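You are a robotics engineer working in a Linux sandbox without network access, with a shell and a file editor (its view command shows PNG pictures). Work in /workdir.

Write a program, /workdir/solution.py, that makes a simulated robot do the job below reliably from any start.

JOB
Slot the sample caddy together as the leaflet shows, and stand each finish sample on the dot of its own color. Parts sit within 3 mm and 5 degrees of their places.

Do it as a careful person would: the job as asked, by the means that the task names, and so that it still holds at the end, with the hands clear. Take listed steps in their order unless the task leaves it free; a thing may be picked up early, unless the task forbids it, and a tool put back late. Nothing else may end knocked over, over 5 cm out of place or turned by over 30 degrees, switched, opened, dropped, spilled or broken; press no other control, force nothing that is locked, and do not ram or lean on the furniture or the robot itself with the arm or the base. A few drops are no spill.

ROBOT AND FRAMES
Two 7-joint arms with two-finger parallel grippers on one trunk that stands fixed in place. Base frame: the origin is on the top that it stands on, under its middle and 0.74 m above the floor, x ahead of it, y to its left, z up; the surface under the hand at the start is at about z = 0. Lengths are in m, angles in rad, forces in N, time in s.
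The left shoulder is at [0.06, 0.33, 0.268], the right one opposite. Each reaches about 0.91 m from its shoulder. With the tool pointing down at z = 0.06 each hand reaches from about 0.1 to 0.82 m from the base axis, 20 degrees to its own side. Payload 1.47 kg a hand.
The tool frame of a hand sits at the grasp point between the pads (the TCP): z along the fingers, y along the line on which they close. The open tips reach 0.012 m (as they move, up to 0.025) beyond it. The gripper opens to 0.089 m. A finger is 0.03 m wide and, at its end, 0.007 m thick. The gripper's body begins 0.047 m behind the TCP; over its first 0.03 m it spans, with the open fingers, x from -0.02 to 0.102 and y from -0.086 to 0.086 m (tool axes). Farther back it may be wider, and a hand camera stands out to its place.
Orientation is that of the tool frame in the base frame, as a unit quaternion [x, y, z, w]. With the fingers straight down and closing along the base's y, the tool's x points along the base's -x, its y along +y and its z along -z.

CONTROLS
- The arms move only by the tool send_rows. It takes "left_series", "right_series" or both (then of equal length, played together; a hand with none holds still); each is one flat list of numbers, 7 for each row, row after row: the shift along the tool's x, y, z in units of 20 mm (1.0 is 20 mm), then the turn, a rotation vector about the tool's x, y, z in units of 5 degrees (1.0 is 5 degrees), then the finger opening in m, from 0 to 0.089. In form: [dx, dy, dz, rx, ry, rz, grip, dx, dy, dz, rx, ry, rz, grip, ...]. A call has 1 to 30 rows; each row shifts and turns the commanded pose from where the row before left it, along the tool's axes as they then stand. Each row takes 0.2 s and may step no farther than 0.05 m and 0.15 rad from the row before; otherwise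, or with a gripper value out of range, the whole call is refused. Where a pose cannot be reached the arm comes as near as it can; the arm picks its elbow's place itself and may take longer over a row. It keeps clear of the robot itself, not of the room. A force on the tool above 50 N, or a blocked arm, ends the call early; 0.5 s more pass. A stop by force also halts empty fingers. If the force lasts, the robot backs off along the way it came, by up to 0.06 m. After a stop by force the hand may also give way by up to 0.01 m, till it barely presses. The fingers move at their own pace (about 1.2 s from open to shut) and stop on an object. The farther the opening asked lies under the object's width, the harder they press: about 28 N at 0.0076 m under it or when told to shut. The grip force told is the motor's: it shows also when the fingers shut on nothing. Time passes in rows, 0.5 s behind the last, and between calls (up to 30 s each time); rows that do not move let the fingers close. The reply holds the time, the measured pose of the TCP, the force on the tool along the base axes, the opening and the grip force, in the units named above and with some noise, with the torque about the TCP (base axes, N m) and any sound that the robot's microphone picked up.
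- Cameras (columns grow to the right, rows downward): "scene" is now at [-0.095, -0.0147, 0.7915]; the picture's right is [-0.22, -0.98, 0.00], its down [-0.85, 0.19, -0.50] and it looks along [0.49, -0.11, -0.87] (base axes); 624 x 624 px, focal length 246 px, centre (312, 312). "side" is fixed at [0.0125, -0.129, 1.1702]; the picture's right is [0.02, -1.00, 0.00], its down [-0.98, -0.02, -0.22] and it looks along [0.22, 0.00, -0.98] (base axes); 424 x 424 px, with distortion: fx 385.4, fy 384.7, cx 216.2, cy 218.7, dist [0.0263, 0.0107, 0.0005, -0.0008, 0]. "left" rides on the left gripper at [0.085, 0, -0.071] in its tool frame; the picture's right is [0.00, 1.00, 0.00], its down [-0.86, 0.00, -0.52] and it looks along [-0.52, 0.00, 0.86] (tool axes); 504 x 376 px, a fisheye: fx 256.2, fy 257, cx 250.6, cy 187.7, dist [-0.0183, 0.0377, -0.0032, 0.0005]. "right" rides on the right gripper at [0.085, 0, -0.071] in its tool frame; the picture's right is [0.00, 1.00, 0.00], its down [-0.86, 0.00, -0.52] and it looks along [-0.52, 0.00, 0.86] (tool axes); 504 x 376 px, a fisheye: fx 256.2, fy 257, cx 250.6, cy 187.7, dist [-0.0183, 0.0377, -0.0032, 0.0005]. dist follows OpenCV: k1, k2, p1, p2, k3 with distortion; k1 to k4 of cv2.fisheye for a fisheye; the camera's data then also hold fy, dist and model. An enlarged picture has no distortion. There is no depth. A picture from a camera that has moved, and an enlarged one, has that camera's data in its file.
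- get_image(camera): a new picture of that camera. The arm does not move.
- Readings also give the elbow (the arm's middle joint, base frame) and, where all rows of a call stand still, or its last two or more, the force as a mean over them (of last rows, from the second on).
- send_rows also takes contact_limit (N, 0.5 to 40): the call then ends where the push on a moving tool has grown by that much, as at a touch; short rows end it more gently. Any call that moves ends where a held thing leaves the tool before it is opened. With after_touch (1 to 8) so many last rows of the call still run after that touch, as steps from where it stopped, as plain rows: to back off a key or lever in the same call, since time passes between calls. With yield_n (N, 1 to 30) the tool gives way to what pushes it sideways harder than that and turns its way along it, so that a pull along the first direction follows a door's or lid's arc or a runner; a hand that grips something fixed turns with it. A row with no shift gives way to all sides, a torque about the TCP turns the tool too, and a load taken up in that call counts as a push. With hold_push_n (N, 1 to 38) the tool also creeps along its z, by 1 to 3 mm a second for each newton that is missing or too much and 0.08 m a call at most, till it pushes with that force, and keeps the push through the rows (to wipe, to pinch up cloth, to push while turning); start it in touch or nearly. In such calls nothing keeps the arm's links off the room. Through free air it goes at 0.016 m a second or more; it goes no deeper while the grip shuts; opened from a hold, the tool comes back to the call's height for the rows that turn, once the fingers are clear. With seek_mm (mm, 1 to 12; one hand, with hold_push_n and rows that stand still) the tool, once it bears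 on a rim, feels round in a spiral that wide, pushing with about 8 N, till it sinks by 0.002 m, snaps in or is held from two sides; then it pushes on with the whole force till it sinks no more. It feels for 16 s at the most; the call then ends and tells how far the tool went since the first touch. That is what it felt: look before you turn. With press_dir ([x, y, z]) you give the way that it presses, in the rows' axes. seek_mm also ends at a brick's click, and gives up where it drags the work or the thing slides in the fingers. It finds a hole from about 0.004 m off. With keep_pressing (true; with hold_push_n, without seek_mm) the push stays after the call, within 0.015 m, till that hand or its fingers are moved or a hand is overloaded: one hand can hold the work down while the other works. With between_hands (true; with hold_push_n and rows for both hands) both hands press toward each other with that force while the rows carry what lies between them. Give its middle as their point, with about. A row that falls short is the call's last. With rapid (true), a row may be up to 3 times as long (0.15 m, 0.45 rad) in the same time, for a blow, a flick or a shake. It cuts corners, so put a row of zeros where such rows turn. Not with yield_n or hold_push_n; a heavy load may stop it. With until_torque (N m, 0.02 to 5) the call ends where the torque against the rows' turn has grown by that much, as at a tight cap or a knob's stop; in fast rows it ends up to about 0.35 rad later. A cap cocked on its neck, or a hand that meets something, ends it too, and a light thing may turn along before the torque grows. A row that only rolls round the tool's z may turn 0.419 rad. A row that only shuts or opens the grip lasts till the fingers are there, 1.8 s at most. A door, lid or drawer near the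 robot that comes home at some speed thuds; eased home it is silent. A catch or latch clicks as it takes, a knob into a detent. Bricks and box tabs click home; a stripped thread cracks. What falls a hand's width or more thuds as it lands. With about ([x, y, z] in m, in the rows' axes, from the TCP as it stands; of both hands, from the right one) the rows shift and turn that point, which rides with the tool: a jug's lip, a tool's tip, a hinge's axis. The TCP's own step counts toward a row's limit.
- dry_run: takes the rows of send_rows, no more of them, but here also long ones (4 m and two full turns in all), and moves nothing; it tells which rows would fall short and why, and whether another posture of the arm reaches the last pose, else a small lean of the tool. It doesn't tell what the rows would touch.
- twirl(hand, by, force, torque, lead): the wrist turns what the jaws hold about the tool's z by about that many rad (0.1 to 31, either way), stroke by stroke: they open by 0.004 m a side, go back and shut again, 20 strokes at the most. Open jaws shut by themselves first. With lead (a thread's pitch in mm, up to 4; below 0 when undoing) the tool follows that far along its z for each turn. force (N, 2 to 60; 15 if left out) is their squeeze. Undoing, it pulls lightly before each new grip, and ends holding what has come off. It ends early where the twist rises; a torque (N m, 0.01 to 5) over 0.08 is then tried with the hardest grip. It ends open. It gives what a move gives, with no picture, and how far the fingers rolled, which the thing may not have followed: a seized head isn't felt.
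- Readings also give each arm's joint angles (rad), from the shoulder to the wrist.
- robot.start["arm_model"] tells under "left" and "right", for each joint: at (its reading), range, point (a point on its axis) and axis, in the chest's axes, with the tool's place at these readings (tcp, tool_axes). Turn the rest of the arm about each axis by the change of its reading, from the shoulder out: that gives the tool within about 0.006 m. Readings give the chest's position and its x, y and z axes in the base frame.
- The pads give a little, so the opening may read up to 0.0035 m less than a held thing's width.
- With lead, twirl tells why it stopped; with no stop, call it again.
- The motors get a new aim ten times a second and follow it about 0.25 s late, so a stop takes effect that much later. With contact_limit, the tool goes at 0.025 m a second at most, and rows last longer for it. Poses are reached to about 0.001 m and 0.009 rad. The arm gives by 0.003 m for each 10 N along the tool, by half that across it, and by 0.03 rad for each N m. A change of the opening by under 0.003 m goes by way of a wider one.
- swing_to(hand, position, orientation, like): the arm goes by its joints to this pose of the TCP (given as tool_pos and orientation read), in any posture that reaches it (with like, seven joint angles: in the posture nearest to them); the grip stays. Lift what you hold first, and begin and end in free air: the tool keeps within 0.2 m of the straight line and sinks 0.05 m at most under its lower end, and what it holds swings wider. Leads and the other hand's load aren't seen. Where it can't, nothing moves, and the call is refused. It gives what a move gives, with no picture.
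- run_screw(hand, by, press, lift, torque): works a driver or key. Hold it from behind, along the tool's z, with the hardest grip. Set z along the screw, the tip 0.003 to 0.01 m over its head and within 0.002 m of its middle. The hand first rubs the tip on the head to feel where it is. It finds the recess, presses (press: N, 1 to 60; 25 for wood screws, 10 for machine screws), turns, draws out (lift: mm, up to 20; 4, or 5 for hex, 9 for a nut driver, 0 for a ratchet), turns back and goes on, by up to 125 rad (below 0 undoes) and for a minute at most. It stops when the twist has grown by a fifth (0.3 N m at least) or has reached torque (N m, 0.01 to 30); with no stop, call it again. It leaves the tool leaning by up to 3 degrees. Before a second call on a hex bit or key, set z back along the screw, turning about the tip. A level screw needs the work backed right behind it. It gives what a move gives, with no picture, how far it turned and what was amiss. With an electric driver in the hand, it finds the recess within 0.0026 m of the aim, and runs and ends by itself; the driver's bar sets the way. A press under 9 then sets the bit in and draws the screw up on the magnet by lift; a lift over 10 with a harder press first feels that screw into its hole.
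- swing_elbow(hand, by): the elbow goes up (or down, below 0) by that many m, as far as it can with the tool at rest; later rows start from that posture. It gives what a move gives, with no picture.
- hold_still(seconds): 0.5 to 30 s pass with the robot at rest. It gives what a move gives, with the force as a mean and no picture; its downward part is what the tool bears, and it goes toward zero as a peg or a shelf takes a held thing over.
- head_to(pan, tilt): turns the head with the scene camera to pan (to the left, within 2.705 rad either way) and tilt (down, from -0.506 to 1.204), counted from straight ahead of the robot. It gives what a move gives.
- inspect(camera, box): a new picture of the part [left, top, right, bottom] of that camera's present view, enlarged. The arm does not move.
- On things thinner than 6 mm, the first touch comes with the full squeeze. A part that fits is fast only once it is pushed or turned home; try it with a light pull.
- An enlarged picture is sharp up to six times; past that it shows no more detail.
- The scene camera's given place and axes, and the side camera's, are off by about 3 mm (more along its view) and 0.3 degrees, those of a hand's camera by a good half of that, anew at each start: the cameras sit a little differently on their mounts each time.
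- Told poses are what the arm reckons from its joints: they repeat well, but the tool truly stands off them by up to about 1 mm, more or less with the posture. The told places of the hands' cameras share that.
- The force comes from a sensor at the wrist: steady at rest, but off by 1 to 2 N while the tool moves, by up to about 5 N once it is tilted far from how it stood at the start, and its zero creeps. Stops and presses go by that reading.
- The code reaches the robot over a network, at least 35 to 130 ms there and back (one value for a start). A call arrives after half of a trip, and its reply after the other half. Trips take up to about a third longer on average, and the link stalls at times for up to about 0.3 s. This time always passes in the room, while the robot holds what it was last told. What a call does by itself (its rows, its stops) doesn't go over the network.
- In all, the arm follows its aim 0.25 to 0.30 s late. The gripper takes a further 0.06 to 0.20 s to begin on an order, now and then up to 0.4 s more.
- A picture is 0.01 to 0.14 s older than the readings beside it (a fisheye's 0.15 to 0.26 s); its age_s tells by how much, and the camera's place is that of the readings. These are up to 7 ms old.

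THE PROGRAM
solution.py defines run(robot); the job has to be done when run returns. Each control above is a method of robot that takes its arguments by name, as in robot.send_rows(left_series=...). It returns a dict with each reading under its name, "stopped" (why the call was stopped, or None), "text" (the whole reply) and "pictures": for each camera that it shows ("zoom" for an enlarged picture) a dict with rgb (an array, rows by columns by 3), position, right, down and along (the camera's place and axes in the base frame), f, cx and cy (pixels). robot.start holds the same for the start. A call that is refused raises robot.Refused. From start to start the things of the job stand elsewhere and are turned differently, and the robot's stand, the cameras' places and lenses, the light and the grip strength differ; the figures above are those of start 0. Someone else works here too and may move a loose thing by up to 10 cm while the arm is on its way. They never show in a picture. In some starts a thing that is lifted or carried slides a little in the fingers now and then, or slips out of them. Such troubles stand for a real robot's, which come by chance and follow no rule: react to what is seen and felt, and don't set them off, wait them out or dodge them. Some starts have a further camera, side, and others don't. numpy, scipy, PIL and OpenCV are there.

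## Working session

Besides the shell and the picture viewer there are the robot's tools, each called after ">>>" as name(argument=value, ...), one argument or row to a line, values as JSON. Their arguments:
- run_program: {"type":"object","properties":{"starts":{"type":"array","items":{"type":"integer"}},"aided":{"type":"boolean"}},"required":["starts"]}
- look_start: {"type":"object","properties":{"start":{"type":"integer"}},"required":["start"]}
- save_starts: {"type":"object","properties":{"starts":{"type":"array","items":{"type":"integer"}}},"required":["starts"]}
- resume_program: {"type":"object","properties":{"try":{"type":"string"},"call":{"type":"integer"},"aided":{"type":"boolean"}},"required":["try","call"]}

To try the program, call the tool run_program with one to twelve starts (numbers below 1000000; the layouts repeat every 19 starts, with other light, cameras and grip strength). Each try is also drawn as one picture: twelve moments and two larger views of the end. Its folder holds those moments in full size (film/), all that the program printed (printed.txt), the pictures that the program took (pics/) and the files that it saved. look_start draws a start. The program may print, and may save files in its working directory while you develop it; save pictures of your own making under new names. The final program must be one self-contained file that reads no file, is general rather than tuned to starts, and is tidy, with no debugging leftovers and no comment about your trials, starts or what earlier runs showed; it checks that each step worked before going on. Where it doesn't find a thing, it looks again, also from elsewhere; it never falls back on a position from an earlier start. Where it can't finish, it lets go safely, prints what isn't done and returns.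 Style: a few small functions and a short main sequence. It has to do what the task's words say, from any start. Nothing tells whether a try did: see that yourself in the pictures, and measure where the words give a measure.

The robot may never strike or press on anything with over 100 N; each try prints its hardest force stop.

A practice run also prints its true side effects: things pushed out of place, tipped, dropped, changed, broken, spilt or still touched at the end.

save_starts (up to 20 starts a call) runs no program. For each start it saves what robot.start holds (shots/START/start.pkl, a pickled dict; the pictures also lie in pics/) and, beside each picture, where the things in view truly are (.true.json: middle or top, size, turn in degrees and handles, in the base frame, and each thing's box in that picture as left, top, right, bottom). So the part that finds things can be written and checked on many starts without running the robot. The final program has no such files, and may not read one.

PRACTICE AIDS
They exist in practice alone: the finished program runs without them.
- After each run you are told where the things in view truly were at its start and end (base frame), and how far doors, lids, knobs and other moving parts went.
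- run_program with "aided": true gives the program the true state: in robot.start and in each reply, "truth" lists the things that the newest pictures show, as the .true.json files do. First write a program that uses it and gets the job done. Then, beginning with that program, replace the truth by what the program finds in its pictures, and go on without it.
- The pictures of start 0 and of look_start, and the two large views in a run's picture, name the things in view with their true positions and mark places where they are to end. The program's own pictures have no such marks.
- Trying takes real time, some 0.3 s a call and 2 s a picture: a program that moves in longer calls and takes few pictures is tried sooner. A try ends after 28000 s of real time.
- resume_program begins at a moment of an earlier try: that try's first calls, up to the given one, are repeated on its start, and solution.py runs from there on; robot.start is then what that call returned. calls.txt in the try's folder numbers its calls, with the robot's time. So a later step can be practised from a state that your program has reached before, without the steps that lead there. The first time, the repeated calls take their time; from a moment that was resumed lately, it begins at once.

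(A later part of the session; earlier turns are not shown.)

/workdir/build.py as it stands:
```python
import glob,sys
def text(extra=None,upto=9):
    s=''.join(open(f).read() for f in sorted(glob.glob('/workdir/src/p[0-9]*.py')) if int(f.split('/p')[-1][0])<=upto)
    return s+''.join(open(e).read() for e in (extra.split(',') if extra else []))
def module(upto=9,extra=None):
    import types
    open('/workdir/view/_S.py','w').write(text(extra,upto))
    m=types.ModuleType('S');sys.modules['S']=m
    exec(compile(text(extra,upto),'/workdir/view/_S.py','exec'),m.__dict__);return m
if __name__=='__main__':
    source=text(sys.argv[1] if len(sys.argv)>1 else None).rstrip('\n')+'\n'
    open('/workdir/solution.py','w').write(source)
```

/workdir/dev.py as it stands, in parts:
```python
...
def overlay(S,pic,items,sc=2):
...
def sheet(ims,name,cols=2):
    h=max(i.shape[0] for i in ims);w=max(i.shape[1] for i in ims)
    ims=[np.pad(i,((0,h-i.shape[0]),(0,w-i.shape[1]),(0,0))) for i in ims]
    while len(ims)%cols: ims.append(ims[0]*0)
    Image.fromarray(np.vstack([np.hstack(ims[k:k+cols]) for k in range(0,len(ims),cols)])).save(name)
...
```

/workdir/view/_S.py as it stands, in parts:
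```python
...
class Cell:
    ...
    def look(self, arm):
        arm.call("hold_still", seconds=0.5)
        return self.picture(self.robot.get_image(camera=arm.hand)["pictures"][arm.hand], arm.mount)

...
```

>>> run_program(
  starts=[60,61,62,63,64,65,66,67,68,69,70,71],
)

```text
start 60: the program crashed; ended at 204 s after 113 calls; force stops 0; side effects: none; picture: runs/030_start60/film.png
truly, at the start (base frame, m): short divider middle [0.372, 0.298, 0.036], turned -6.0 degrees; short divider middle [0.376, 0.337, 0.036], turned -6.0 degrees; short divider middle [0.38, 0.377, 0.036], turned -6.0 degrees; short divider middle [0.384, 0.417, 0.036], turned -6.0 degrees; long side middle [0.333, -0.075, 0.031], turned -6.0 degrees; long side middle [0.328, -0.12, 0.031], turned -6.0 degrees; handle panel middle [0.323, -0.165, 0.069], turned -6.0 degrees; corner clip middle [0.195, 0.058, 0.011], turned 117.0 degrees; corner clip middle [0.16, -0.042, 0.011], turned -54.0 degrees; corner clip middle [0.132, -0.145, 0.011], turned -25.0 degrees; corner clip middle [0.131, -0.232, 0.011], turned 122.0 degrees; white finish sample middle [0.272, -0.272, 0.04], turned -57.0 degrees; yellow finish sample middle [0.339, 0.508, 0.04], turned 89.0 degrees; red finish sample middle [0.511, -0.199, 0.04], turned 30.0 degrees; grey finish sample middle [0.21, 0.13, 0.04], turned 101.0 degrees; brown finish sample middle [0.5, 0.131, 0.04], turned 95.0 degrees
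truly, at the end (base frame, m): short divider middle [0.342, 0.018, 0.04], turned -6.0 degrees; short divider middle [0.376, 0.337, 0.036], turned -6.0 degrees; short divider middle [0.38, 0.377, 0.036], turned -6.0 degrees; short divider middle [0.384, 0.417, 0.036], turned -6.0 degrees; long side middle [0.333, -0.075, 0.031], turned -6.0 degrees; long side middle [0.328, -0.12, 0.031], turned -6.0 degrees; handle panel middle [0.323, -0.165, 0.069], turned -6.0 degrees; corner clip middle [0.195, 0.058, 0.011], turned 117.0 degrees; corner clip middle [0.16, -0.042, 0.011], turned -54.0 degrees; corner clip middle [0.132, -0.145, 0.011], turned -25.0 degrees; corner clip middle [0.131, -0.232, 0.011], turned 122.0 degrees; white finish sample middle [0.272, -0.272, 0.04], turned -57.0 degrees; yellow finish sample middle [0.339, 0.508, 0.04], turned 89.0 degrees; red finish sample middle [0.511, -0.199, 0.04], turned 30.0 degrees; grey finish sample middle [0.21, 0.13, 0.04], turned 101.0 degrees; brown finish sample middle [0.5, 0.131, 0.04], turned 95.0 degrees
calls
[113]
cpu
36
18 #55 put FAILED the short divider has left the fingers
18 #55 put FAILED the short divider has left the fingers
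18 #55 put FAILED the short divider has left the fingers
21 #59 take FAILED the short divider is not where it was
26 #71 find_lost_board (FAILED-like) [387.14 152.2   23.39] x [ 1.   -0.09 -0.  ] n [0.   0.02 1.  ]
enough

start 61: the program ran to its end; ended at 291 s after 186 calls; force stops 0; side effects: none; picture: runs/030_start61/film.png
truly, at the start (base frame, m): short divider middle [0.372, 0.298, 0.036], turned -6.0 degrees; short divider middle [0.376, 0.337, 0.036], turned -6.0 degrees; short divider middle [0.38, 0.377, 0.036], turned -6.0 degrees; short divider middle [0.384, 0.417, 0.036], turned -6.0 degrees; long side middle [0.333, -0.075, 0.031], turned -6.0 degrees; long side middle [0.328, -0.12, 0.031], turned -6.0 degrees; handle panel middle [0.323, -0.165, 0.069], turned -6.0 degrees; corner clip middle [0.082, -0.078, 0.011], turned -39.0 degrees; corner clip middle [0.023, -0.196, 0.011], turned 89.0 degrees; corner clip middle [0.138, -0.205, 0.011], turned -159.0 degrees; corner clip middle [0.221, -0.021, 0.011], turned -65.0 degrees; white finish sample middle [0.254, -0.298, 0.04], turned 30.0 degrees; yellow finish sample middle [0.199, 0.592, 0.04], turned -60.0 degrees; red finish sample middle [0.499, -0.019, 0.04], turned -180.0 degrees; grey finish sample middle [0.634, 0.489, 0.04], turned 46.0 degrees; brown finish sample middle [0.53, -0.169, 0.04], turned 129.0 degrees
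truly, at the end (base frame, m): short divider middle [0.343, 0.018, 0.04], turned -6.0 degrees; short divider middle [0.35, 0.082, 0.04], turned -6.0 degrees; short divider middle [0.354, 0.135, 0.044], turned -6.0 degrees; short divider middle [0.384, 0.417, 0.036], turned -6.0 degrees; long side middle [0.333, -0.075, 0.031], turned -6.0 degrees; long side middle [0.328, -0.12, 0.031], turned -6.0 degrees; handle panel middle [0.323, -0.165, 0.069], turned -6.0 degrees; corner clip middle [0.082, -0.078, 0.011], turned -39.0 degrees; corner clip middle [0.023, -0.196, 0.011], turned 89.0 degrees; corner clip middle [0.138, -0.205, 0.011], turned -159.0 degrees; corner clip middle [0.221, -0.021, 0.011], turned -65.0 degrees; white finish sample middle [0.254, -0.298, 0.04], turned 30.0 degrees; yellow finish sample middle [0.199, 0.592, 0.04], turned -60.0 degrees; red finish sample middle [0.499, -0.019, 0.04], turned -180.0 degrees; grey finish sample middle [0.634, 0.489, 0.04], turned 46.0 degrees; brown finish sample middle [0.53, -0.169, 0.04], turned 129.0 degrees
Stopped: no grip serves for the short divider. Not placed: short divider, short divider, long side, long side, handle panel, corner clip, corner clip, corner clip, corner clip, finish sample, finish sample, finish sample, finish sample, finish sample, finish sample.
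calls
[186]
cpu
47
21 #121 put FAILED the short divider has left the fingers
21 #121 put FAILED the short divider has left the fingers
21 #121 put FAILED the short divider has left the fingers
23 #125 take FAILED the short divider is not where it was
28 #137 find_lost_board (FAILED-like) [354.77 135.04  45.19] x [-0.99  0.1  -0.  ] n [-0.1  -0.92 -0.39]
28 #137 push_aside FAILED the short divider lies out of reach
28 #137 next_way FAILED no grip serves for the short divider
33 #149 find_lost_board (FAILED-like) [354.71 135.1   44.91] x [ 0.99 -0.11 -0.  ] n [0.1  0.91 0.39]
33 #149 push_aside FAILED the short divider lies out of reach
33 #149 next_way FAILED no grip serves for the short divider
38 #161 find_lost_board (FAILED-like) [354.59 135.36  44.63] x [ 0.99 -0.11  0.  ] n [0.1  0.91 0.39]
38 #161 push_aside FAILED the short divider lies out of reach

start 62: the program crashed; ended at 308 s after 188 calls; force stops 0; side effects: none; picture: runs/030_start62/film.png
truly, at the start (base frame, m): short divider middle [0.372, 0.198, 0.036], turned -6.0 degrees; short divider middle [0.376, 0.237, 0.036], turned -6.0 degrees; short divider middle [0.38, 0.277, 0.036], turned -6.0 degrees; short divider middle [0.384, 0.317, 0.036], turned -6.0 degrees; long side middle [0.333, -0.175, 0.031], turned -6.0 degrees; long side middle [0.328, -0.22, 0.031], turned -6.0 degrees; handle panel middle [0.323, -0.265, 0.069], turned -6.0 degrees; corner clip middle [0.057, -0.191, 0.011], turned -169.0 degrees; corner clip middle [0.18, -0.281, 0.011], turned -82.0 degrees; corner clip middle [0.195, -0.454, 0.011], turned -152.0 degrees; corner clip middle [0.203, -0.386, 0.011], turned 46.0 degrees; white finish sample middle [0.477, -0.293, 0.04], turned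 4.0 degrees; yellow finish sample middle [0.233, 0.276, 0.04], turned 75.0 degrees; red finish sample middle [0.488, -0.196, 0.04], turned 85.0 degrees; grey finish sample middle [0.302, 0.41, 0.04], turned -3.0 degrees; brown finish sample middle [0.598, 0.261, 0.04], turned 43.0 degrees
truly, at the end (base frame, m): short divider middle [0.342, -0.081, 0.04], turned -6.0 degrees; short divider middle [0.349, -0.018, 0.04], turned -6.0 degrees; short divider middle [0.355, 0.045, 0.04], turned -6.0 degrees; short divider middle [0.363, 0.109, 0.04], turned -6.0 degrees; long side middle [0.333, -0.175, 0.031], turned -6.0 degrees; long side middle [0.328, -0.22, 0.031], turned -6.0 degrees; handle panel middle [0.323, -0.265, 0.069], turned -6.0 degrees; corner clip middle [0.057, -0.191, 0.011], turned -169.0 degrees; corner clip middle [0.18, -0.281, 0.011], turned -82.0 degrees; corner clip middle [0.195, -0.454, 0.011], turned -152.0 degrees; corner clip middle [0.203, -0.386, 0.011], turned 46.0 degrees; white finish sample middle [0.477, -0.293, 0.04], turned 4.0 degrees; yellow finish sample middle [0.233, 0.276, 0.04], turned 75.0 degrees; red finish sample middle [0.488, -0.196, 0.04], turned 85.0 degrees; grey finish sample middle [0.302, 0.41, 0.04], turned -3.0 degrees; brown finish sample middle [0.598, 0.261, 0.04], turned 43.0 degrees
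calls
[188]
cpu
37
20 #129 put FAILED the short divider has left the fingers
20 #129 put FAILED the short divider has left the fingers
20 #129 put FAILED the short divider has left the fingers
23 #133 take FAILED the short divider is not where it was
28 #145 find_lost_board (FAILED-like) [288.9  119.31  22.92] x [-1.    0.09  0.  ] n [0. 0. 1.]
enough

start 63: the program crashed; ended at 257 s after 162 calls; force stops 0; side effects: none; picture: runs/030_start63/film.png
truly, at the start (base frame, m): short divider middle [0.422, 0.348, 0.036], turned -6.0 degrees; short divider middle [0.426, 0.387, 0.036], turned -6.0 degrees; short divider middle [0.43, 0.427, 0.036], turned -6.0 degrees; short divider middle [0.434, 0.467, 0.036], turned -6.0 degrees; long side middle [0.383, -0.025, 0.031], turned -6.0 degrees; long side middle [0.378, -0.07, 0.031], turned -6.0 degrees; handle panel middle [0.373, -0.115, 0.069], turned -6.0 degrees; corner clip middle [0.137, -0.061, 0.011], turned 108.0 degrees; corner clip middle [0.121, 0.095, 0.011], turned 53.0 degrees; corner clip middle [0.199, 0.086, 0.011], turned 16.0 degrees; corner clip middle [0.134, -0.243, 0.011], turned -124.0 degrees; white finish sample middle [0.338, -0.225, 0.04], turned -99.0 degrees; yellow finish sample middle [0.556, 0.495, 0.04], turned 108.0 degrees; red finish sample middle [0.55, -0.023, 0.04], turned 24.0 degrees; grey finish sample middle [0.252, 0.422, 0.04], turned -31.0 degrees; brown finish sample middle [0.547, 0.12, 0.04], turned 147.0 degrees
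truly, at the end (base frame, m): short divider middle [0.422, 0.348, 0.036], turned -6.0 degrees; short divider middle [0.405, 0.193, 0.04], turned -6.0 degrees; short divider middle [0.399, 0.13, 0.04], turned -6.0 degrees; short divider middle [0.392, 0.066, 0.04], turned -6.0 degrees; long side middle [0.383, -0.025, 0.031], turned -6.0 degrees; long side middle [0.378, -0.07, 0.031], turned -6.0 degrees; handle panel middle [0.373, -0.115, 0.069], turned -6.0 degrees; corner clip middle [0.137, -0.061, 0.011], turned 108.0 degrees; corner clip middle [0.121, 0.095, 0.011], turned 53.0 degrees; corner clip middle [0.199, 0.086, 0.011], turned 16.0 degrees; corner clip middle [0.134, -0.243, 0.011], turned -124.0 degrees; white finish sample middle [0.338, -0.225, 0.04], turned -99.0 degrees; yellow finish sample middle [0.556, 0.495, 0.04], turned 108.0 degrees; red finish sample middle [0.55, -0.023, 0.04], turned 24.0 degrees; grey finish sample middle [0.252, 0.422, 0.04], turned -31.0 degrees; brown finish sample middle [0.547, 0.12, 0.04], turned 147.0 degrees
calls
[162]
cpu
31
17 #107 put FAILED the short divider has left the fingers
17 #107 put FAILED the short divider has left the fingers
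17 #107 put FAILED the short divider has left the fingers
19 #111 take FAILED the short divider is not where it was
23 #123 find_lost_board FAILED the short divider has fallen and is not found
28 #135 find_lost_board (FAILED-like) [404.7  194.96  39.64] x [-0.99  0.1   0.  ] n [-0.1  -0.99  0.01]
enough

start 64: the program crashed; ended at 387 s after 243 calls; force stops 0; side effects: none; picture: runs/030_start64/film.png
truly, at the start (base frame, m): short divider middle [0.372, 0.298, 0.036], turned -6.0 degrees; short divider middle [0.376, 0.337, 0.036], turned -6.0 degrees; short divider middle [0.38, 0.377, 0.036], turned -6.0 degrees; short divider middle [0.384, 0.417, 0.036], turned -6.0 degrees; long side middle [0.333, -0.075, 0.031], turned -6.0 degrees; long side middle [0.328, -0.12, 0.031], turned -6.0 degrees; handle panel middle [0.323, -0.165, 0.069], turned -6.0 degrees; corner clip middle [0.142, 0.035, 0.011], turned 22.0 degrees; corner clip middle [0.304, -0.315, 0.011], turned 70.0 degrees; corner clip middle [0.271, -0.241, 0.011], turned -91.0 degrees; corner clip middle [0.056, 0.074, 0.011], turned 101.0 degrees; white finish sample middle [0.073, -0.077, 0.04], turned 126.0 degrees; yellow finish sample middle [0.506, 0.487, 0.04], turned -4.0 degrees; red finish sample middle [0.406, -0.275, 0.04], turned -37.0 degrees; grey finish sample middle [0.059, 0.202, 0.04], turned 22.0 degrees; brown finish sample middle [0.547, 0.293, 0.04], turned -140.0 degrees
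truly, at the end (base frame, m): short divider middle [0.343, 0.018, 0.04], turned -6.0 degrees; short divider middle [0.35, 0.082, 0.04], turned -6.0 degrees; short divider middle [0.357, 0.146, 0.04], turned -6.0 degrees; short divider middle [0.363, 0.209, 0.04], turned -6.0 degrees; long side middle [0.408, 0.109, 0.045], turned -96.0 degrees; long side middle [0.299, 0.12, 0.045], turned 84.0 degrees; handle panel middle [0.323, -0.165, 0.069], turned -6.0 degrees; corner clip middle [0.142, 0.035, 0.011], turned 22.0 degrees; corner clip middle [0.304, -0.315, 0.011], turned 70.0 degrees; corner clip middle [0.271, -0.241, 0.011], turned -91.0 degrees; corner clip middle [0.056, 0.074, 0.011], turned 101.0 degrees; white finish sample middle [0.073, -0.077, 0.04], turned 126.0 degrees; yellow finish sample middle [0.506, 0.487, 0.04], turned -4.0 degrees; red finish sample middle [0.406, -0.275, 0.04], turned -37.0 degrees; grey finish sample middle [0.059, 0.202, 0.04], turned 22.0 degrees; brown finish sample middle [0.547, 0.293, 0.04], turned -140.0 degrees
calls
[242]
cpu
46
29 #178 put FAILED the long side has left the fingers
29 #178 put FAILED the long side has left the fingers
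29 #178 put FAILED the long side has left the fingers
32 #182 take FAILED the long side is not where it was
37 #195 find_lost_board (FAILED-like) [ 360.54 -100.98   27.69] x [1.   0.01 0.  ] n [-0.    0.01  1.  ]
40 #208 REFUSED (FAILED-like) swing_to {'hand': 'left', 'position': [0.4, -0.068, 0.42], 'like': [0.137, 0.023
40 #208 hand_over FAILED swing_to was refused: it found no way there; nothing moved
enough

start 65: the program crashed; ended at 239 s after 147 calls; force stops 0; side effects: none; picture: runs/030_start65/film.png
truly, at the start (base frame, m): short divider middle [0.372, 0.398, 0.036], turned -6.0 degrees; short divider middle [0.376, 0.437, 0.036], turned -6.0 degrees; short divider middle [0.38, 0.477, 0.036], turned -6.0 degrees; short divider middle [0.384, 0.517, 0.036], turned -6.0 degrees; long side middle [0.333, 0.025, 0.031], turned -6.0 degrees; long side middle [0.328, -0.02, 0.031], turned -6.0 degrees; handle panel middle [0.323, -0.065, 0.069], turned -6.0 degrees; corner clip middle [0.055, -0.149, 0.011], turned -7.0 degrees; corner clip middle [0.274, -0.127, 0.011], turned 144.0 degrees; corner clip middle [0.182, -0.149, 0.011], turned 27.0 degrees; corner clip middle [0.096, 0.004, 0.011], turned -163.0 degrees; white finish sample middle [0.491, -0.135, 0.04], turned 37.0 degrees; yellow finish sample middle [0.354, 0.734, 0.04], turned 94.0 degrees; red finish sample middle [0.51, 0.02, 0.04], turned 177.0 degrees; grey finish sample middle [0.208, 0.351, 0.04], turned -24.0 degrees; brown finish sample middle [0.507, 0.259, 0.04], turned -95.0 degrees
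truly, at the end (base frame, m): short divider middle [0.343, 0.118, 0.04], turned -6.0 degrees; short divider middle [0.35, 0.182, 0.04], turned 174.0 degrees; short divider middle [0.38, 0.477, 0.036], turned -6.0 degrees; short divider middle [0.384, 0.517, 0.036], turned -6.0 degrees; long side middle [0.333, 0.025, 0.031], turned -6.0 degrees; long side middle [0.328, -0.02, 0.031], turned -6.0 degrees; handle panel middle [0.323, -0.065, 0.069], turned -6.0 degrees; corner clip middle [0.055, -0.149, 0.011], turned -7.0 degrees; corner clip middle [0.274, -0.127, 0.011], turned 144.0 degrees; corner clip middle [0.182, -0.149, 0.011], turned 27.0 degrees; corner clip middle [0.096, 0.004, 0.011], turned -163.0 degrees; white finish sample middle [0.491, -0.135, 0.04], turned 37.0 degrees; yellow finish sample middle [0.354, 0.734, 0.04], turned 94.0 degrees; red finish sample middle [0.51, 0.02, 0.04], turned 177.0 degrees; grey finish sample middle [0.208, 0.351, 0.04], turned -24.0 degrees; brown finish sample middle [0.507, 0.259, 0.04], turned -95.0 degrees
calls
[147]
cpu
29
19 #89 put FAILED the short divider has left the fingers
19 #89 put FAILED the short divider has left the fingers
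19 #89 put FAILED the short divider has left the fingers
21 #93 take FAILED the short divider is not where it was
25 #105 find_lost_board (FAILED-like) [353.24 211.53  23.41] x [-0.99  0.12 -0.  ] n [-0. -0.  1.]
enough

start 66: the program crashed; ended at 266 s after 172 calls; force stops 0; side effects: none; picture: runs/030_start66/film.png
truly, at the start (base frame, m): short divider middle [0.422, 0.348, 0.036], turned -6.0 degrees; short divider middle [0.426, 0.387, 0.036], turned -6.0 degrees; short divider middle [0.43, 0.427, 0.036], turned -6.0 degrees; short divider middle [0.434, 0.467, 0.036], turned -6.0 degrees; long side middle [0.383, -0.025, 0.031], turned -6.0 degrees; long side middle [0.378, -0.07, 0.031], turned -6.0 degrees; handle panel middle [0.373, -0.115, 0.069], turned -6.0 degrees; corner clip middle [0.201, 0.085, 0.011], turned 86.0 degrees; corner clip middle [0.153, -0.216, 0.011], turned 111.0 degrees; corner clip middle [0.232, 0.005, 0.011], turned 26.0 degrees; corner clip middle [0.187, -0.101, 0.011], turned -83.0 degrees; white finish sample middle [0.546, -0.107, 0.04], turned 50.0 degrees; yellow finish sample middle [0.284, 0.413, 0.04], turned 143.0 degrees; red finish sample middle [0.549, 0.137, 0.04], turned 144.0 degrees; grey finish sample middle [0.37, 0.66, 0.04], turned 63.0 degrees; brown finish sample middle [0.575, 0.396, 0.04], turned 116.0 degrees
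truly, at the end (base frame, m): short divider middle [0.412, 0.259, 0.04], turned 174.0 degrees; short divider middle [0.406, 0.195, 0.04], turned -6.0 degrees; short divider middle [0.4, 0.132, 0.04], turned -6.0 degrees; short divider middle [0.393, 0.068, 0.04], turned -6.0 degrees; long side middle [0.383, -0.025, 0.031], turned -6.0 degrees; long side middle [0.378, -0.07, 0.031], turned -6.0 degrees; handle panel middle [0.373, -0.115, 0.069], turned -6.0 degrees; corner clip middle [0.201, 0.085, 0.011], turned 86.0 degrees; corner clip middle [0.153, -0.216, 0.011], turned 111.0 degrees; corner clip middle [0.232, 0.005, 0.011], turned 26.0 degrees; corner clip middle [0.187, -0.101, 0.011], turned -83.0 degrees; white finish sample middle [0.546, -0.107, 0.04], turned 50.0 degrees; yellow finish sample middle [0.284, 0.413, 0.04], turned 143.0 degrees; red finish sample middle [0.549, 0.137, 0.04], turned 144.0 degrees; grey finish sample middle [0.37, 0.66, 0.04], turned 63.0 degrees; brown finish sample middle [0.575, 0.396, 0.04], turned 116.0 degrees
calls
[172]
cpu
32
20 #130 put FAILED the short divider has left the fingers
20 #130 put FAILED the short divider has left the fingers
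20 #130 put FAILED the short divider has left the fingers
23 #134 take FAILED the short divider is not where it was
27 #146 find_lost_board (FAILED-like) [415.54 265.71  40.88] x [ 0.99 -0.1  -0.01] n [ 0.1   0.99 -0.03]
enough

start 67: the program crashed; ended at 256 s after 157 calls; force stops 0; side effects: none; picture: runs/030_start67/film.png
truly, at the start (base frame, m): short divider middle [0.372, 0.198, 0.036], turned -6.0 degrees; short divider middle [0.376, 0.237, 0.036], turned -6.0 degrees; short divider middle [0.38, 0.277, 0.036], turned -6.0 degrees; short divider middle [0.384, 0.317, 0.036], turned -6.0 degrees; long side middle [0.333, -0.175, 0.031], turned -6.0 degrees; long side middle [0.328, -0.22, 0.031], turned -6.0 degrees; handle panel middle [0.323, -0.265, 0.069], turned -6.0 degrees; corner clip middle [0.226, -0.319, 0.011], turned 148.0 degrees; corner clip middle [0.202, -0.431, 0.011], turned -141.0 degrees; corner clip middle [0.286, -0.329, 0.011], turned -64.0 degrees; corner clip middle [0.174, -0.253, 0.011], turned 176.0 degrees; white finish sample middle [0.512, -0.338, 0.04], turned -163.0 degrees; yellow finish sample middle [0.147, 0.096, 0.04], turned 104.0 degrees; red finish sample middle [0.491, -0.084, 0.04], turned -93.0 degrees; grey finish sample middle [0.338, 0.446, 0.04], turned -127.0 degrees; brown finish sample middle [0.496, 0.021, 0.04], turned -65.0 degrees
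truly, at the end (base frame, m): short divider middle [0.342, -0.082, 0.04], turned -6.0 degrees; short divider middle [0.349, -0.019, 0.04], turned -6.0 degrees; short divider middle [0.355, 0.045, 0.04], turned -6.0 degrees; short divider middle [0.384, 0.317, 0.036], turned -6.0 degrees; long side middle [0.333, -0.175, 0.031], turned -6.0 degrees; long side middle [0.328, -0.22, 0.031], turned -6.0 degrees; handle panel middle [0.323, -0.265, 0.069], turned -6.0 degrees; corner clip middle [0.226, -0.319, 0.011], turned 148.0 degrees; corner clip middle [0.202, -0.431, 0.011], turned -141.0 degrees; corner clip middle [0.286, -0.329, 0.011], turned -64.0 degrees; corner clip middle [0.174, -0.253, 0.011], turned 176.0 degrees; white finish sample middle [0.512, -0.338, 0.04], turned -163.0 degrees; yellow finish sample middle [0.147, 0.096, 0.04], turned 104.0 degrees; red finish sample middle [0.491, -0.084, 0.04], turned -93.0 degrees; grey finish sample middle [0.338, 0.446, 0.04], turned -127.0 degrees; brown finish sample middle [0.496, 0.021, 0.04], turned -65.0 degrees
calls
[157]
cpu
31
21 #115 put FAILED the short divider has left the fingers
21 #115 put FAILED the short divider has left the fingers
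21 #115 put FAILED the short divider has left the fingers
25 #120 take FAILED the short divider is not where it was
29 #132 find_lost_board (FAILED-like) [357.06  45.68  40.12] x [-1.   0.1 -0. ] n [-0.1  -0.99 -0.02]
enough

start 68: the program ran to its end; ended at 413 s after 263 calls; force stops 0; side effects: none; picture: runs/030_start68/film.png
truly, at the start (base frame, m): short divider middle [0.422, 0.348, 0.036], turned -6.0 degrees; short divider middle [0.426, 0.387, 0.036], turned -6.0 degrees; short divider middle [0.43, 0.427, 0.036], turned -6.0 degrees; short divider middle [0.434, 0.467, 0.036], turned -6.0 degrees; long side middle [0.383, -0.025, 0.031], turned -6.0 degrees; long side middle [0.378, -0.07, 0.031], turned -6.0 degrees; handle panel middle [0.373, -0.115, 0.069], turned -6.0 degrees; corner clip middle [0.172, 0.031, 0.011], turned 97.0 degrees; corner clip middle [0.318, -0.252, 0.011], turned -47.0 degrees; corner clip middle [0.204, -0.275, 0.011], turned -116.0 degrees; corner clip middle [0.12, 0.028, 0.011], turned 78.0 degrees; white finish sample middle [0.419, -0.203, 0.04], turned -70.0 degrees; yellow finish sample middle [0.261, 0.288, 0.04], turned -83.0 degrees; red finish sample middle [0.548, 0.332, 0.04], turned -80.0 degrees; grey finish sample middle [0.304, 0.661, 0.04], turned 81.0 degrees; brown finish sample middle [0.552, 0.172, 0.04], turned 97.0 degrees
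truly, at the end (base frame, m): short divider middle [0.393, 0.068, 0.04], turned -6.0 degrees; short divider middle [0.4, 0.131, 0.04], turned -6.0 degrees; short divider middle [0.406, 0.195, 0.04], turned -6.0 degrees; short divider middle [0.412, 0.259, 0.04], turned -6.0 degrees; long side middle [0.383, -0.025, 0.031], turned -6.0 degrees; long side middle [0.378, -0.07, 0.031], turned -6.0 degrees; handle panel middle [0.373, -0.115, 0.069], turned -6.0 degrees; corner clip middle [0.172, 0.031, 0.011], turned 97.0 degrees; corner clip middle [0.318, -0.252, 0.011], turned -47.0 degrees; corner clip middle [0.204, -0.275, 0.011], turned -116.0 degrees; corner clip middle [0.12, 0.028, 0.011], turned 78.0 degrees; white finish sample middle [0.419, -0.203, 0.04], turned -70.0 degrees; yellow finish sample middle [0.261, 0.288, 0.04], turned -83.0 degrees; red finish sample middle [0.548, 0.332, 0.04], turned -80.0 degrees; grey finish sample middle [0.304, 0.661, 0.04], turned 81.0 degrees; brown finish sample middle [0.552, 0.172, 0.04], turned 97.0 degrees
Stopped: the short divider has fallen and is not found. Not placed: short divider, long side, long side, handle panel, corner clip, corner clip, corner clip, corner clip, finish sample, finish sample, finish sample, finish sample, finish sample, finish sample.
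calls
[263]
cpu
65
22 #136 put FAILED the short divider has left the fingers
22 #136 put FAILED the short divider has left the fingers
22 #136 put FAILED the short divider has left the fingers
25 #140 take FAILED the short divider is not where it was
29 #152 find_lost_board FAILED the short divider has fallen and is not found
33 #164 find_lost_board FAILED the short divider has fallen and is not found
38 #176 find_lost_board FAILED the short divider has fallen and is not found
42 #188 find_lost_board FAILED the short divider has fallen and is not found
46 #200 find_lost_board FAILED the short divider has fallen and is not found
50 #212 find_lost_board FAILED the short divider has fallen and is not found
54 #224 find_lost_board FAILED the short divider has fallen and is not found
57 #236 find_lost_board FAILED the short divider has fallen and is not found

start 69: the program ran to its end; ended at 336 s after 207 calls; force stops 0; side effects: none; picture: runs/030_start69/film.png
truly, at the start (base frame, m): short divider middle [0.372, 0.198, 0.036], turned -6.0 degrees; short divider middle [0.376, 0.237, 0.036], turned -6.0 degrees; short divider middle [0.38, 0.277, 0.036], turned -6.0 degrees; short divider middle [0.384, 0.317, 0.036], turned -6.0 degrees; long side middle [0.333, -0.175, 0.031], turned -6.0 degrees; long side middle [0.328, -0.22, 0.031], turned -6.0 degrees; handle panel middle [0.323, -0.265, 0.069], turned -6.0 degrees; corner clip middle [0.061, -0.219, 0.011], turned 23.0 degrees; corner clip middle [0.26, -0.446, 0.011], turned 177.0 degrees; corner clip middle [0.172, -0.089, 0.011], turned -27.0 degrees; corner clip middle [0.073, -0.166, 0.011], turned -159.0 degrees; white finish sample middle [0.306, -0.39, 0.04], turned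 96.0 degrees; yellow finish sample middle [0.467, 0.376, 0.04], turned -146.0 degrees; red finish sample middle [0.495, -0.052, 0.04], turned 59.0 degrees; grey finish sample middle [0.164, 0.306, 0.04], turned 17.0 degrees; brown finish sample middle [0.554, 0.25, 0.04], turned 76.0 degrees
truly, at the end (base frame, m): short divider middle [0.372, 0.198, 0.036], turned -6.0 degrees; short divider middle [0.376, 0.237, 0.036], turned -6.0 degrees; short divider middle [0.38, 0.277, 0.036], turned -6.0 degrees; short divider middle [0.545, 0.047, 0.066], turned 170.0 degrees; long side middle [0.333, -0.175, 0.031], turned -6.0 degrees; long side middle [0.328, -0.22, 0.031], turned -6.0 degrees; handle panel middle [0.323, -0.265, 0.069], turned -6.0 degrees; corner clip middle [0.061, -0.219, 0.011], turned 23.0 degrees; corner clip middle [0.26, -0.446, 0.011], turned 177.0 degrees; corner clip middle [0.172, -0.089, 0.011], turned -27.0 degrees; corner clip middle [0.073, -0.166, 0.011], turned -159.0 degrees; white finish sample middle [0.306, -0.39, 0.04], turned 96.0 degrees; yellow finish sample middle [0.467, 0.376, 0.04], turned -146.0 degrees; red finish sample middle [0.495, -0.052, 0.04], turned 59.0 degrees; grey finish sample middle [0.164, 0.306, 0.04], turned 17.0 degrees; brown finish sample middle [0.554, 0.25, 0.04], turned 76.0 degrees
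Stopped: the short divider has fallen and is not found. Not placed: short divider, short divider, short divider, short divider, long side, long side, handle panel, corner clip, corner clip, corner clip, corner clip, finish sample, finish sample, finish sample, finish sample, finish sample, finish sample.
calls
[207]
cpu
73
26 #72 put FAILED the short divider has left the fingers
26 #72 put FAILED the short divider has left the fingers
26 #72 put FAILED the short divider has left the fingers
29 #76 take FAILED the short divider is not where it was
34 #89 find_lost_board FAILED the short divider has fallen and is not found
38 #101 find_lost_board (FAILED-like) [547.82  44.91  62.6 ] x [-0.79  0.14 -0.59] n [0.07 0.99 0.14]
38 #101 push_aside FAILED the short divider lies out of reach
42 #114 find_lost_board FAILED the short divider has fallen and is not found
46 #130 find_lost_board FAILED the short divider has fallen and is not found
51 #143 find_lost_board (FAILED-like) [547.68  45.39  63.22] x [-0.8   0.14 -0.59] n [0.07 0.99 0.14]
51 #143 push_aside FAILED the short divider lies out of reach
55 #155 find_lost_board (FAILED-like) [542.81  45.63  70.25] x [-0.8   0.14 -0.59] n [0.12 0.99 0.07]

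start 70: the program crashed; ended at 227 s after 137 calls; force stops 0; side effects: none; picture: runs/030_start70/film.png
truly, at the start (base frame, m): short divider middle [0.372, 0.098, 0.036], turned -6.0 degrees; short divider middle [0.376, 0.137, 0.036], turned -6.0 degrees; short divider middle [0.38, 0.177, 0.036], turned -6.0 degrees; short divider middle [0.384, 0.217, 0.036], turned -6.0 degrees; long side middle [0.333, -0.275, 0.031], turned -6.0 degrees; long side middle [0.328, -0.32, 0.031], turned -6.0 degrees; handle panel middle [0.323, -0.365, 0.069], turned -6.0 degrees; corner clip middle [0.151, -0.248, 0.011], turned -86.0 degrees; corner clip middle [0.167, -0.067, 0.011], turned -168.0 degrees; corner clip middle [0.179, -0.335, 0.011], turned -139.0 degrees; corner clip middle [0.06, -0.432, 0.011], turned 26.0 degrees; white finish sample middle [0.321, -0.555, 0.04], turned 157.0 degrees; yellow finish sample middle [0.252, 0.312, 0.04], turned -21.0 degrees; red finish sample middle [0.294, -0.449, 0.04], turned 74.0 degrees; grey finish sample middle [0.217, 0.207, 0.04], turned -98.0 degrees; brown finish sample middle [0.202, 0.055, 0.04], turned 155.0 degrees
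truly, at the end (base frame, m): short divider middle [0.343, -0.181, 0.04], turned -6.0 degrees; short divider middle [0.35, -0.118, 0.04], turned -6.0 degrees; short divider middle [0.38, 0.177, 0.036], turned -6.0 degrees; short divider middle [0.384, 0.217, 0.036], turned -6.0 degrees; long side middle [0.333, -0.275, 0.031], turned -6.0 degrees; long side middle [0.328, -0.32, 0.031], turned -6.0 degrees; handle panel middle [0.323, -0.365, 0.069], turned -6.0 degrees; corner clip middle [0.151, -0.248, 0.011], turned -86.0 degrees; corner clip middle [0.167, -0.067, 0.011], turned -168.0 degrees; corner clip middle [0.179, -0.335, 0.011], turned -139.0 degrees; corner clip middle [0.06, -0.432, 0.011], turned 26.0 degrees; white finish sample middle [0.321, -0.555, 0.04], turned 157.0 degrees; yellow finish sample middle [0.252, 0.312, 0.04], turned -21.0 degrees; red finish sample middle [0.294, -0.449, 0.04], turned 74.0 degrees; grey finish sample middle [0.217, 0.207, 0.04], turned -98.0 degrees; brown finish sample middle [0.202, 0.055, 0.04], turned 155.0 degrees
calls
[137]
cpu
33
16 #78 put FAILED the short divider has left the fingers
16 #78 put FAILED the short divider has left the fingers
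16 #78 put FAILED the short divider has left the fingers
18 #82 take FAILED the short divider is not where it was
22 #94 find_lost_board (FAILED-like) [373.3  -94.55  23.6 ] x [ 0.91  0.42 -0.  ] n [-0.01  0.03  1.  ]
enough

start 71: the program crashed; ended at 309 s after 180 calls; force stops 0; side effects: none; picture: runs/030_start71/film.png
truly, at the start (base frame, m): short divider middle [0.322, 0.048, 0.036], turned -6.0 degrees; short divider middle [0.326, 0.087, 0.036], turned -6.0 degrees; short divider middle [0.33, 0.127, 0.036], turned -6.0 degrees; short divider middle [0.334, 0.167, 0.036], turned -6.0 degrees; long side middle [0.283, -0.325, 0.031], turned -6.0 degrees; long side middle [0.278, -0.37, 0.031], turned -6.0 degrees; handle panel middle [0.273, -0.415, 0.069], turned -6.0 degrees; corner clip middle [0.039, -0.515, 0.011], turned -13.0 degrees; corner clip middle [0.231, -0.521, 0.011], turned 122.0 degrees; corner clip middle [0.043, -0.152, 0.011], turned -146.0 degrees; corner clip middle [-0.046, -0.45, 0.011], turned -1.0 degrees; white finish sample middle [0.183, -0.643, 0.04], turned 30.0 degrees; yellow finish sample middle [0.209, 0.188, 0.04], turned -44.0 degrees; red finish sample middle [0.112, -0.097, 0.04], turned 145.0 degrees; grey finish sample middle [0.283, 0.283, 0.04], turned -112.0 degrees; brown finish sample middle [0.454, -0.102, 0.04], turned -13.0 degrees
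truly, at the end (base frame, m): short divider middle [0.29, -0.236, 0.04], turned -7.0 degrees; short divider middle [0.298, -0.172, 0.04], turned -7.0 degrees; short divider middle [0.305, -0.109, 0.04], turned -7.0 degrees; short divider middle [0.312, -0.045, 0.04], turned -7.0 degrees; long side middle [0.283, -0.325, 0.031], turned -6.0 degrees; long side middle [0.278, -0.37, 0.031], turned -6.0 degrees; handle panel middle [0.273, -0.415, 0.069], turned -6.0 degrees; corner clip middle [0.039, -0.515, 0.011], turned -13.0 degrees; corner clip middle [0.231, -0.521, 0.011], turned 122.0 degrees; corner clip middle [0.043, -0.152, 0.011], turned -146.0 degrees; corner clip middle [-0.046, -0.45, 0.011], turned -1.0 degrees; white finish sample middle [0.183, -0.643, 0.04], turned 30.0 degrees; yellow finish sample middle [0.209, 0.188, 0.04], turned -44.0 degrees; red finish sample middle [0.112, -0.097, 0.04], turned 145.0 degrees; grey finish sample middle [0.283, 0.283, 0.04], turned -112.0 degrees; brown finish sample middle [0.454, -0.102, 0.04], turned -13.0 degrees
calls
[180]
cpu
34
20 #133 put FAILED the short divider has left the fingers
20 #133 put FAILED the short divider has left the fingers
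20 #133 put FAILED the short divider has left the fingers
23 #137 take FAILED the short divider is not where it was
28 #149 find_lost_board (FAILED-like) [322.05   7.41  25.87] x [-1.   0.1  0. ] n [-0.1  -0.99 -0.11]
enough
```

```bash
cd /workdir; grep -h DROPPED runs/030_start*/log.txt | cut -c1-100; python3 - <<'EOF'
import build,dev,glob,numpy as np
S=build.module()
ims=[]
for r,ns in (('030_start61',(128,131,137)),('030_start68',(143,146,152)),('030_start69',(92,95,101))):
    F=sorted(glob.glob(f'runs/{r}/look_*'))
    for n in ns:
        f=min(F,key=lambda f:abs(int(f[-8:-4])-n))
        p,c=dev.look(S,f);ims.append(dev.overlay(S,p,[],1)[:320])
dev.sheet(ims,'view/a.png',3)
EOF
```

```text
18 #53 DROPPED short divider step 0 in swing 0.41
21 #119 DROPPED short divider step 2 from 126
20 #127 DROPPED short divider step 3 in swing 0.49
17 #105 DROPPED short divider step 2 from 26
29 #176 DROPPED long side step 5 in swing 0.09
19 #87 DROPPED short divider step 1 from 51
20 #128 DROPPED short divider step 3 in swing 0.66
21 #113 DROPPED short divider step 2 from 30
22 #134 DROPPED short divider step 3 from 99
26 #70 DROPPED short divider step 0 in swing 0.63
16 #76 DROPPED short divider step 1 in swing 0.6
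20 #131 DROPPED short divider step 3 in swing 0.68
```

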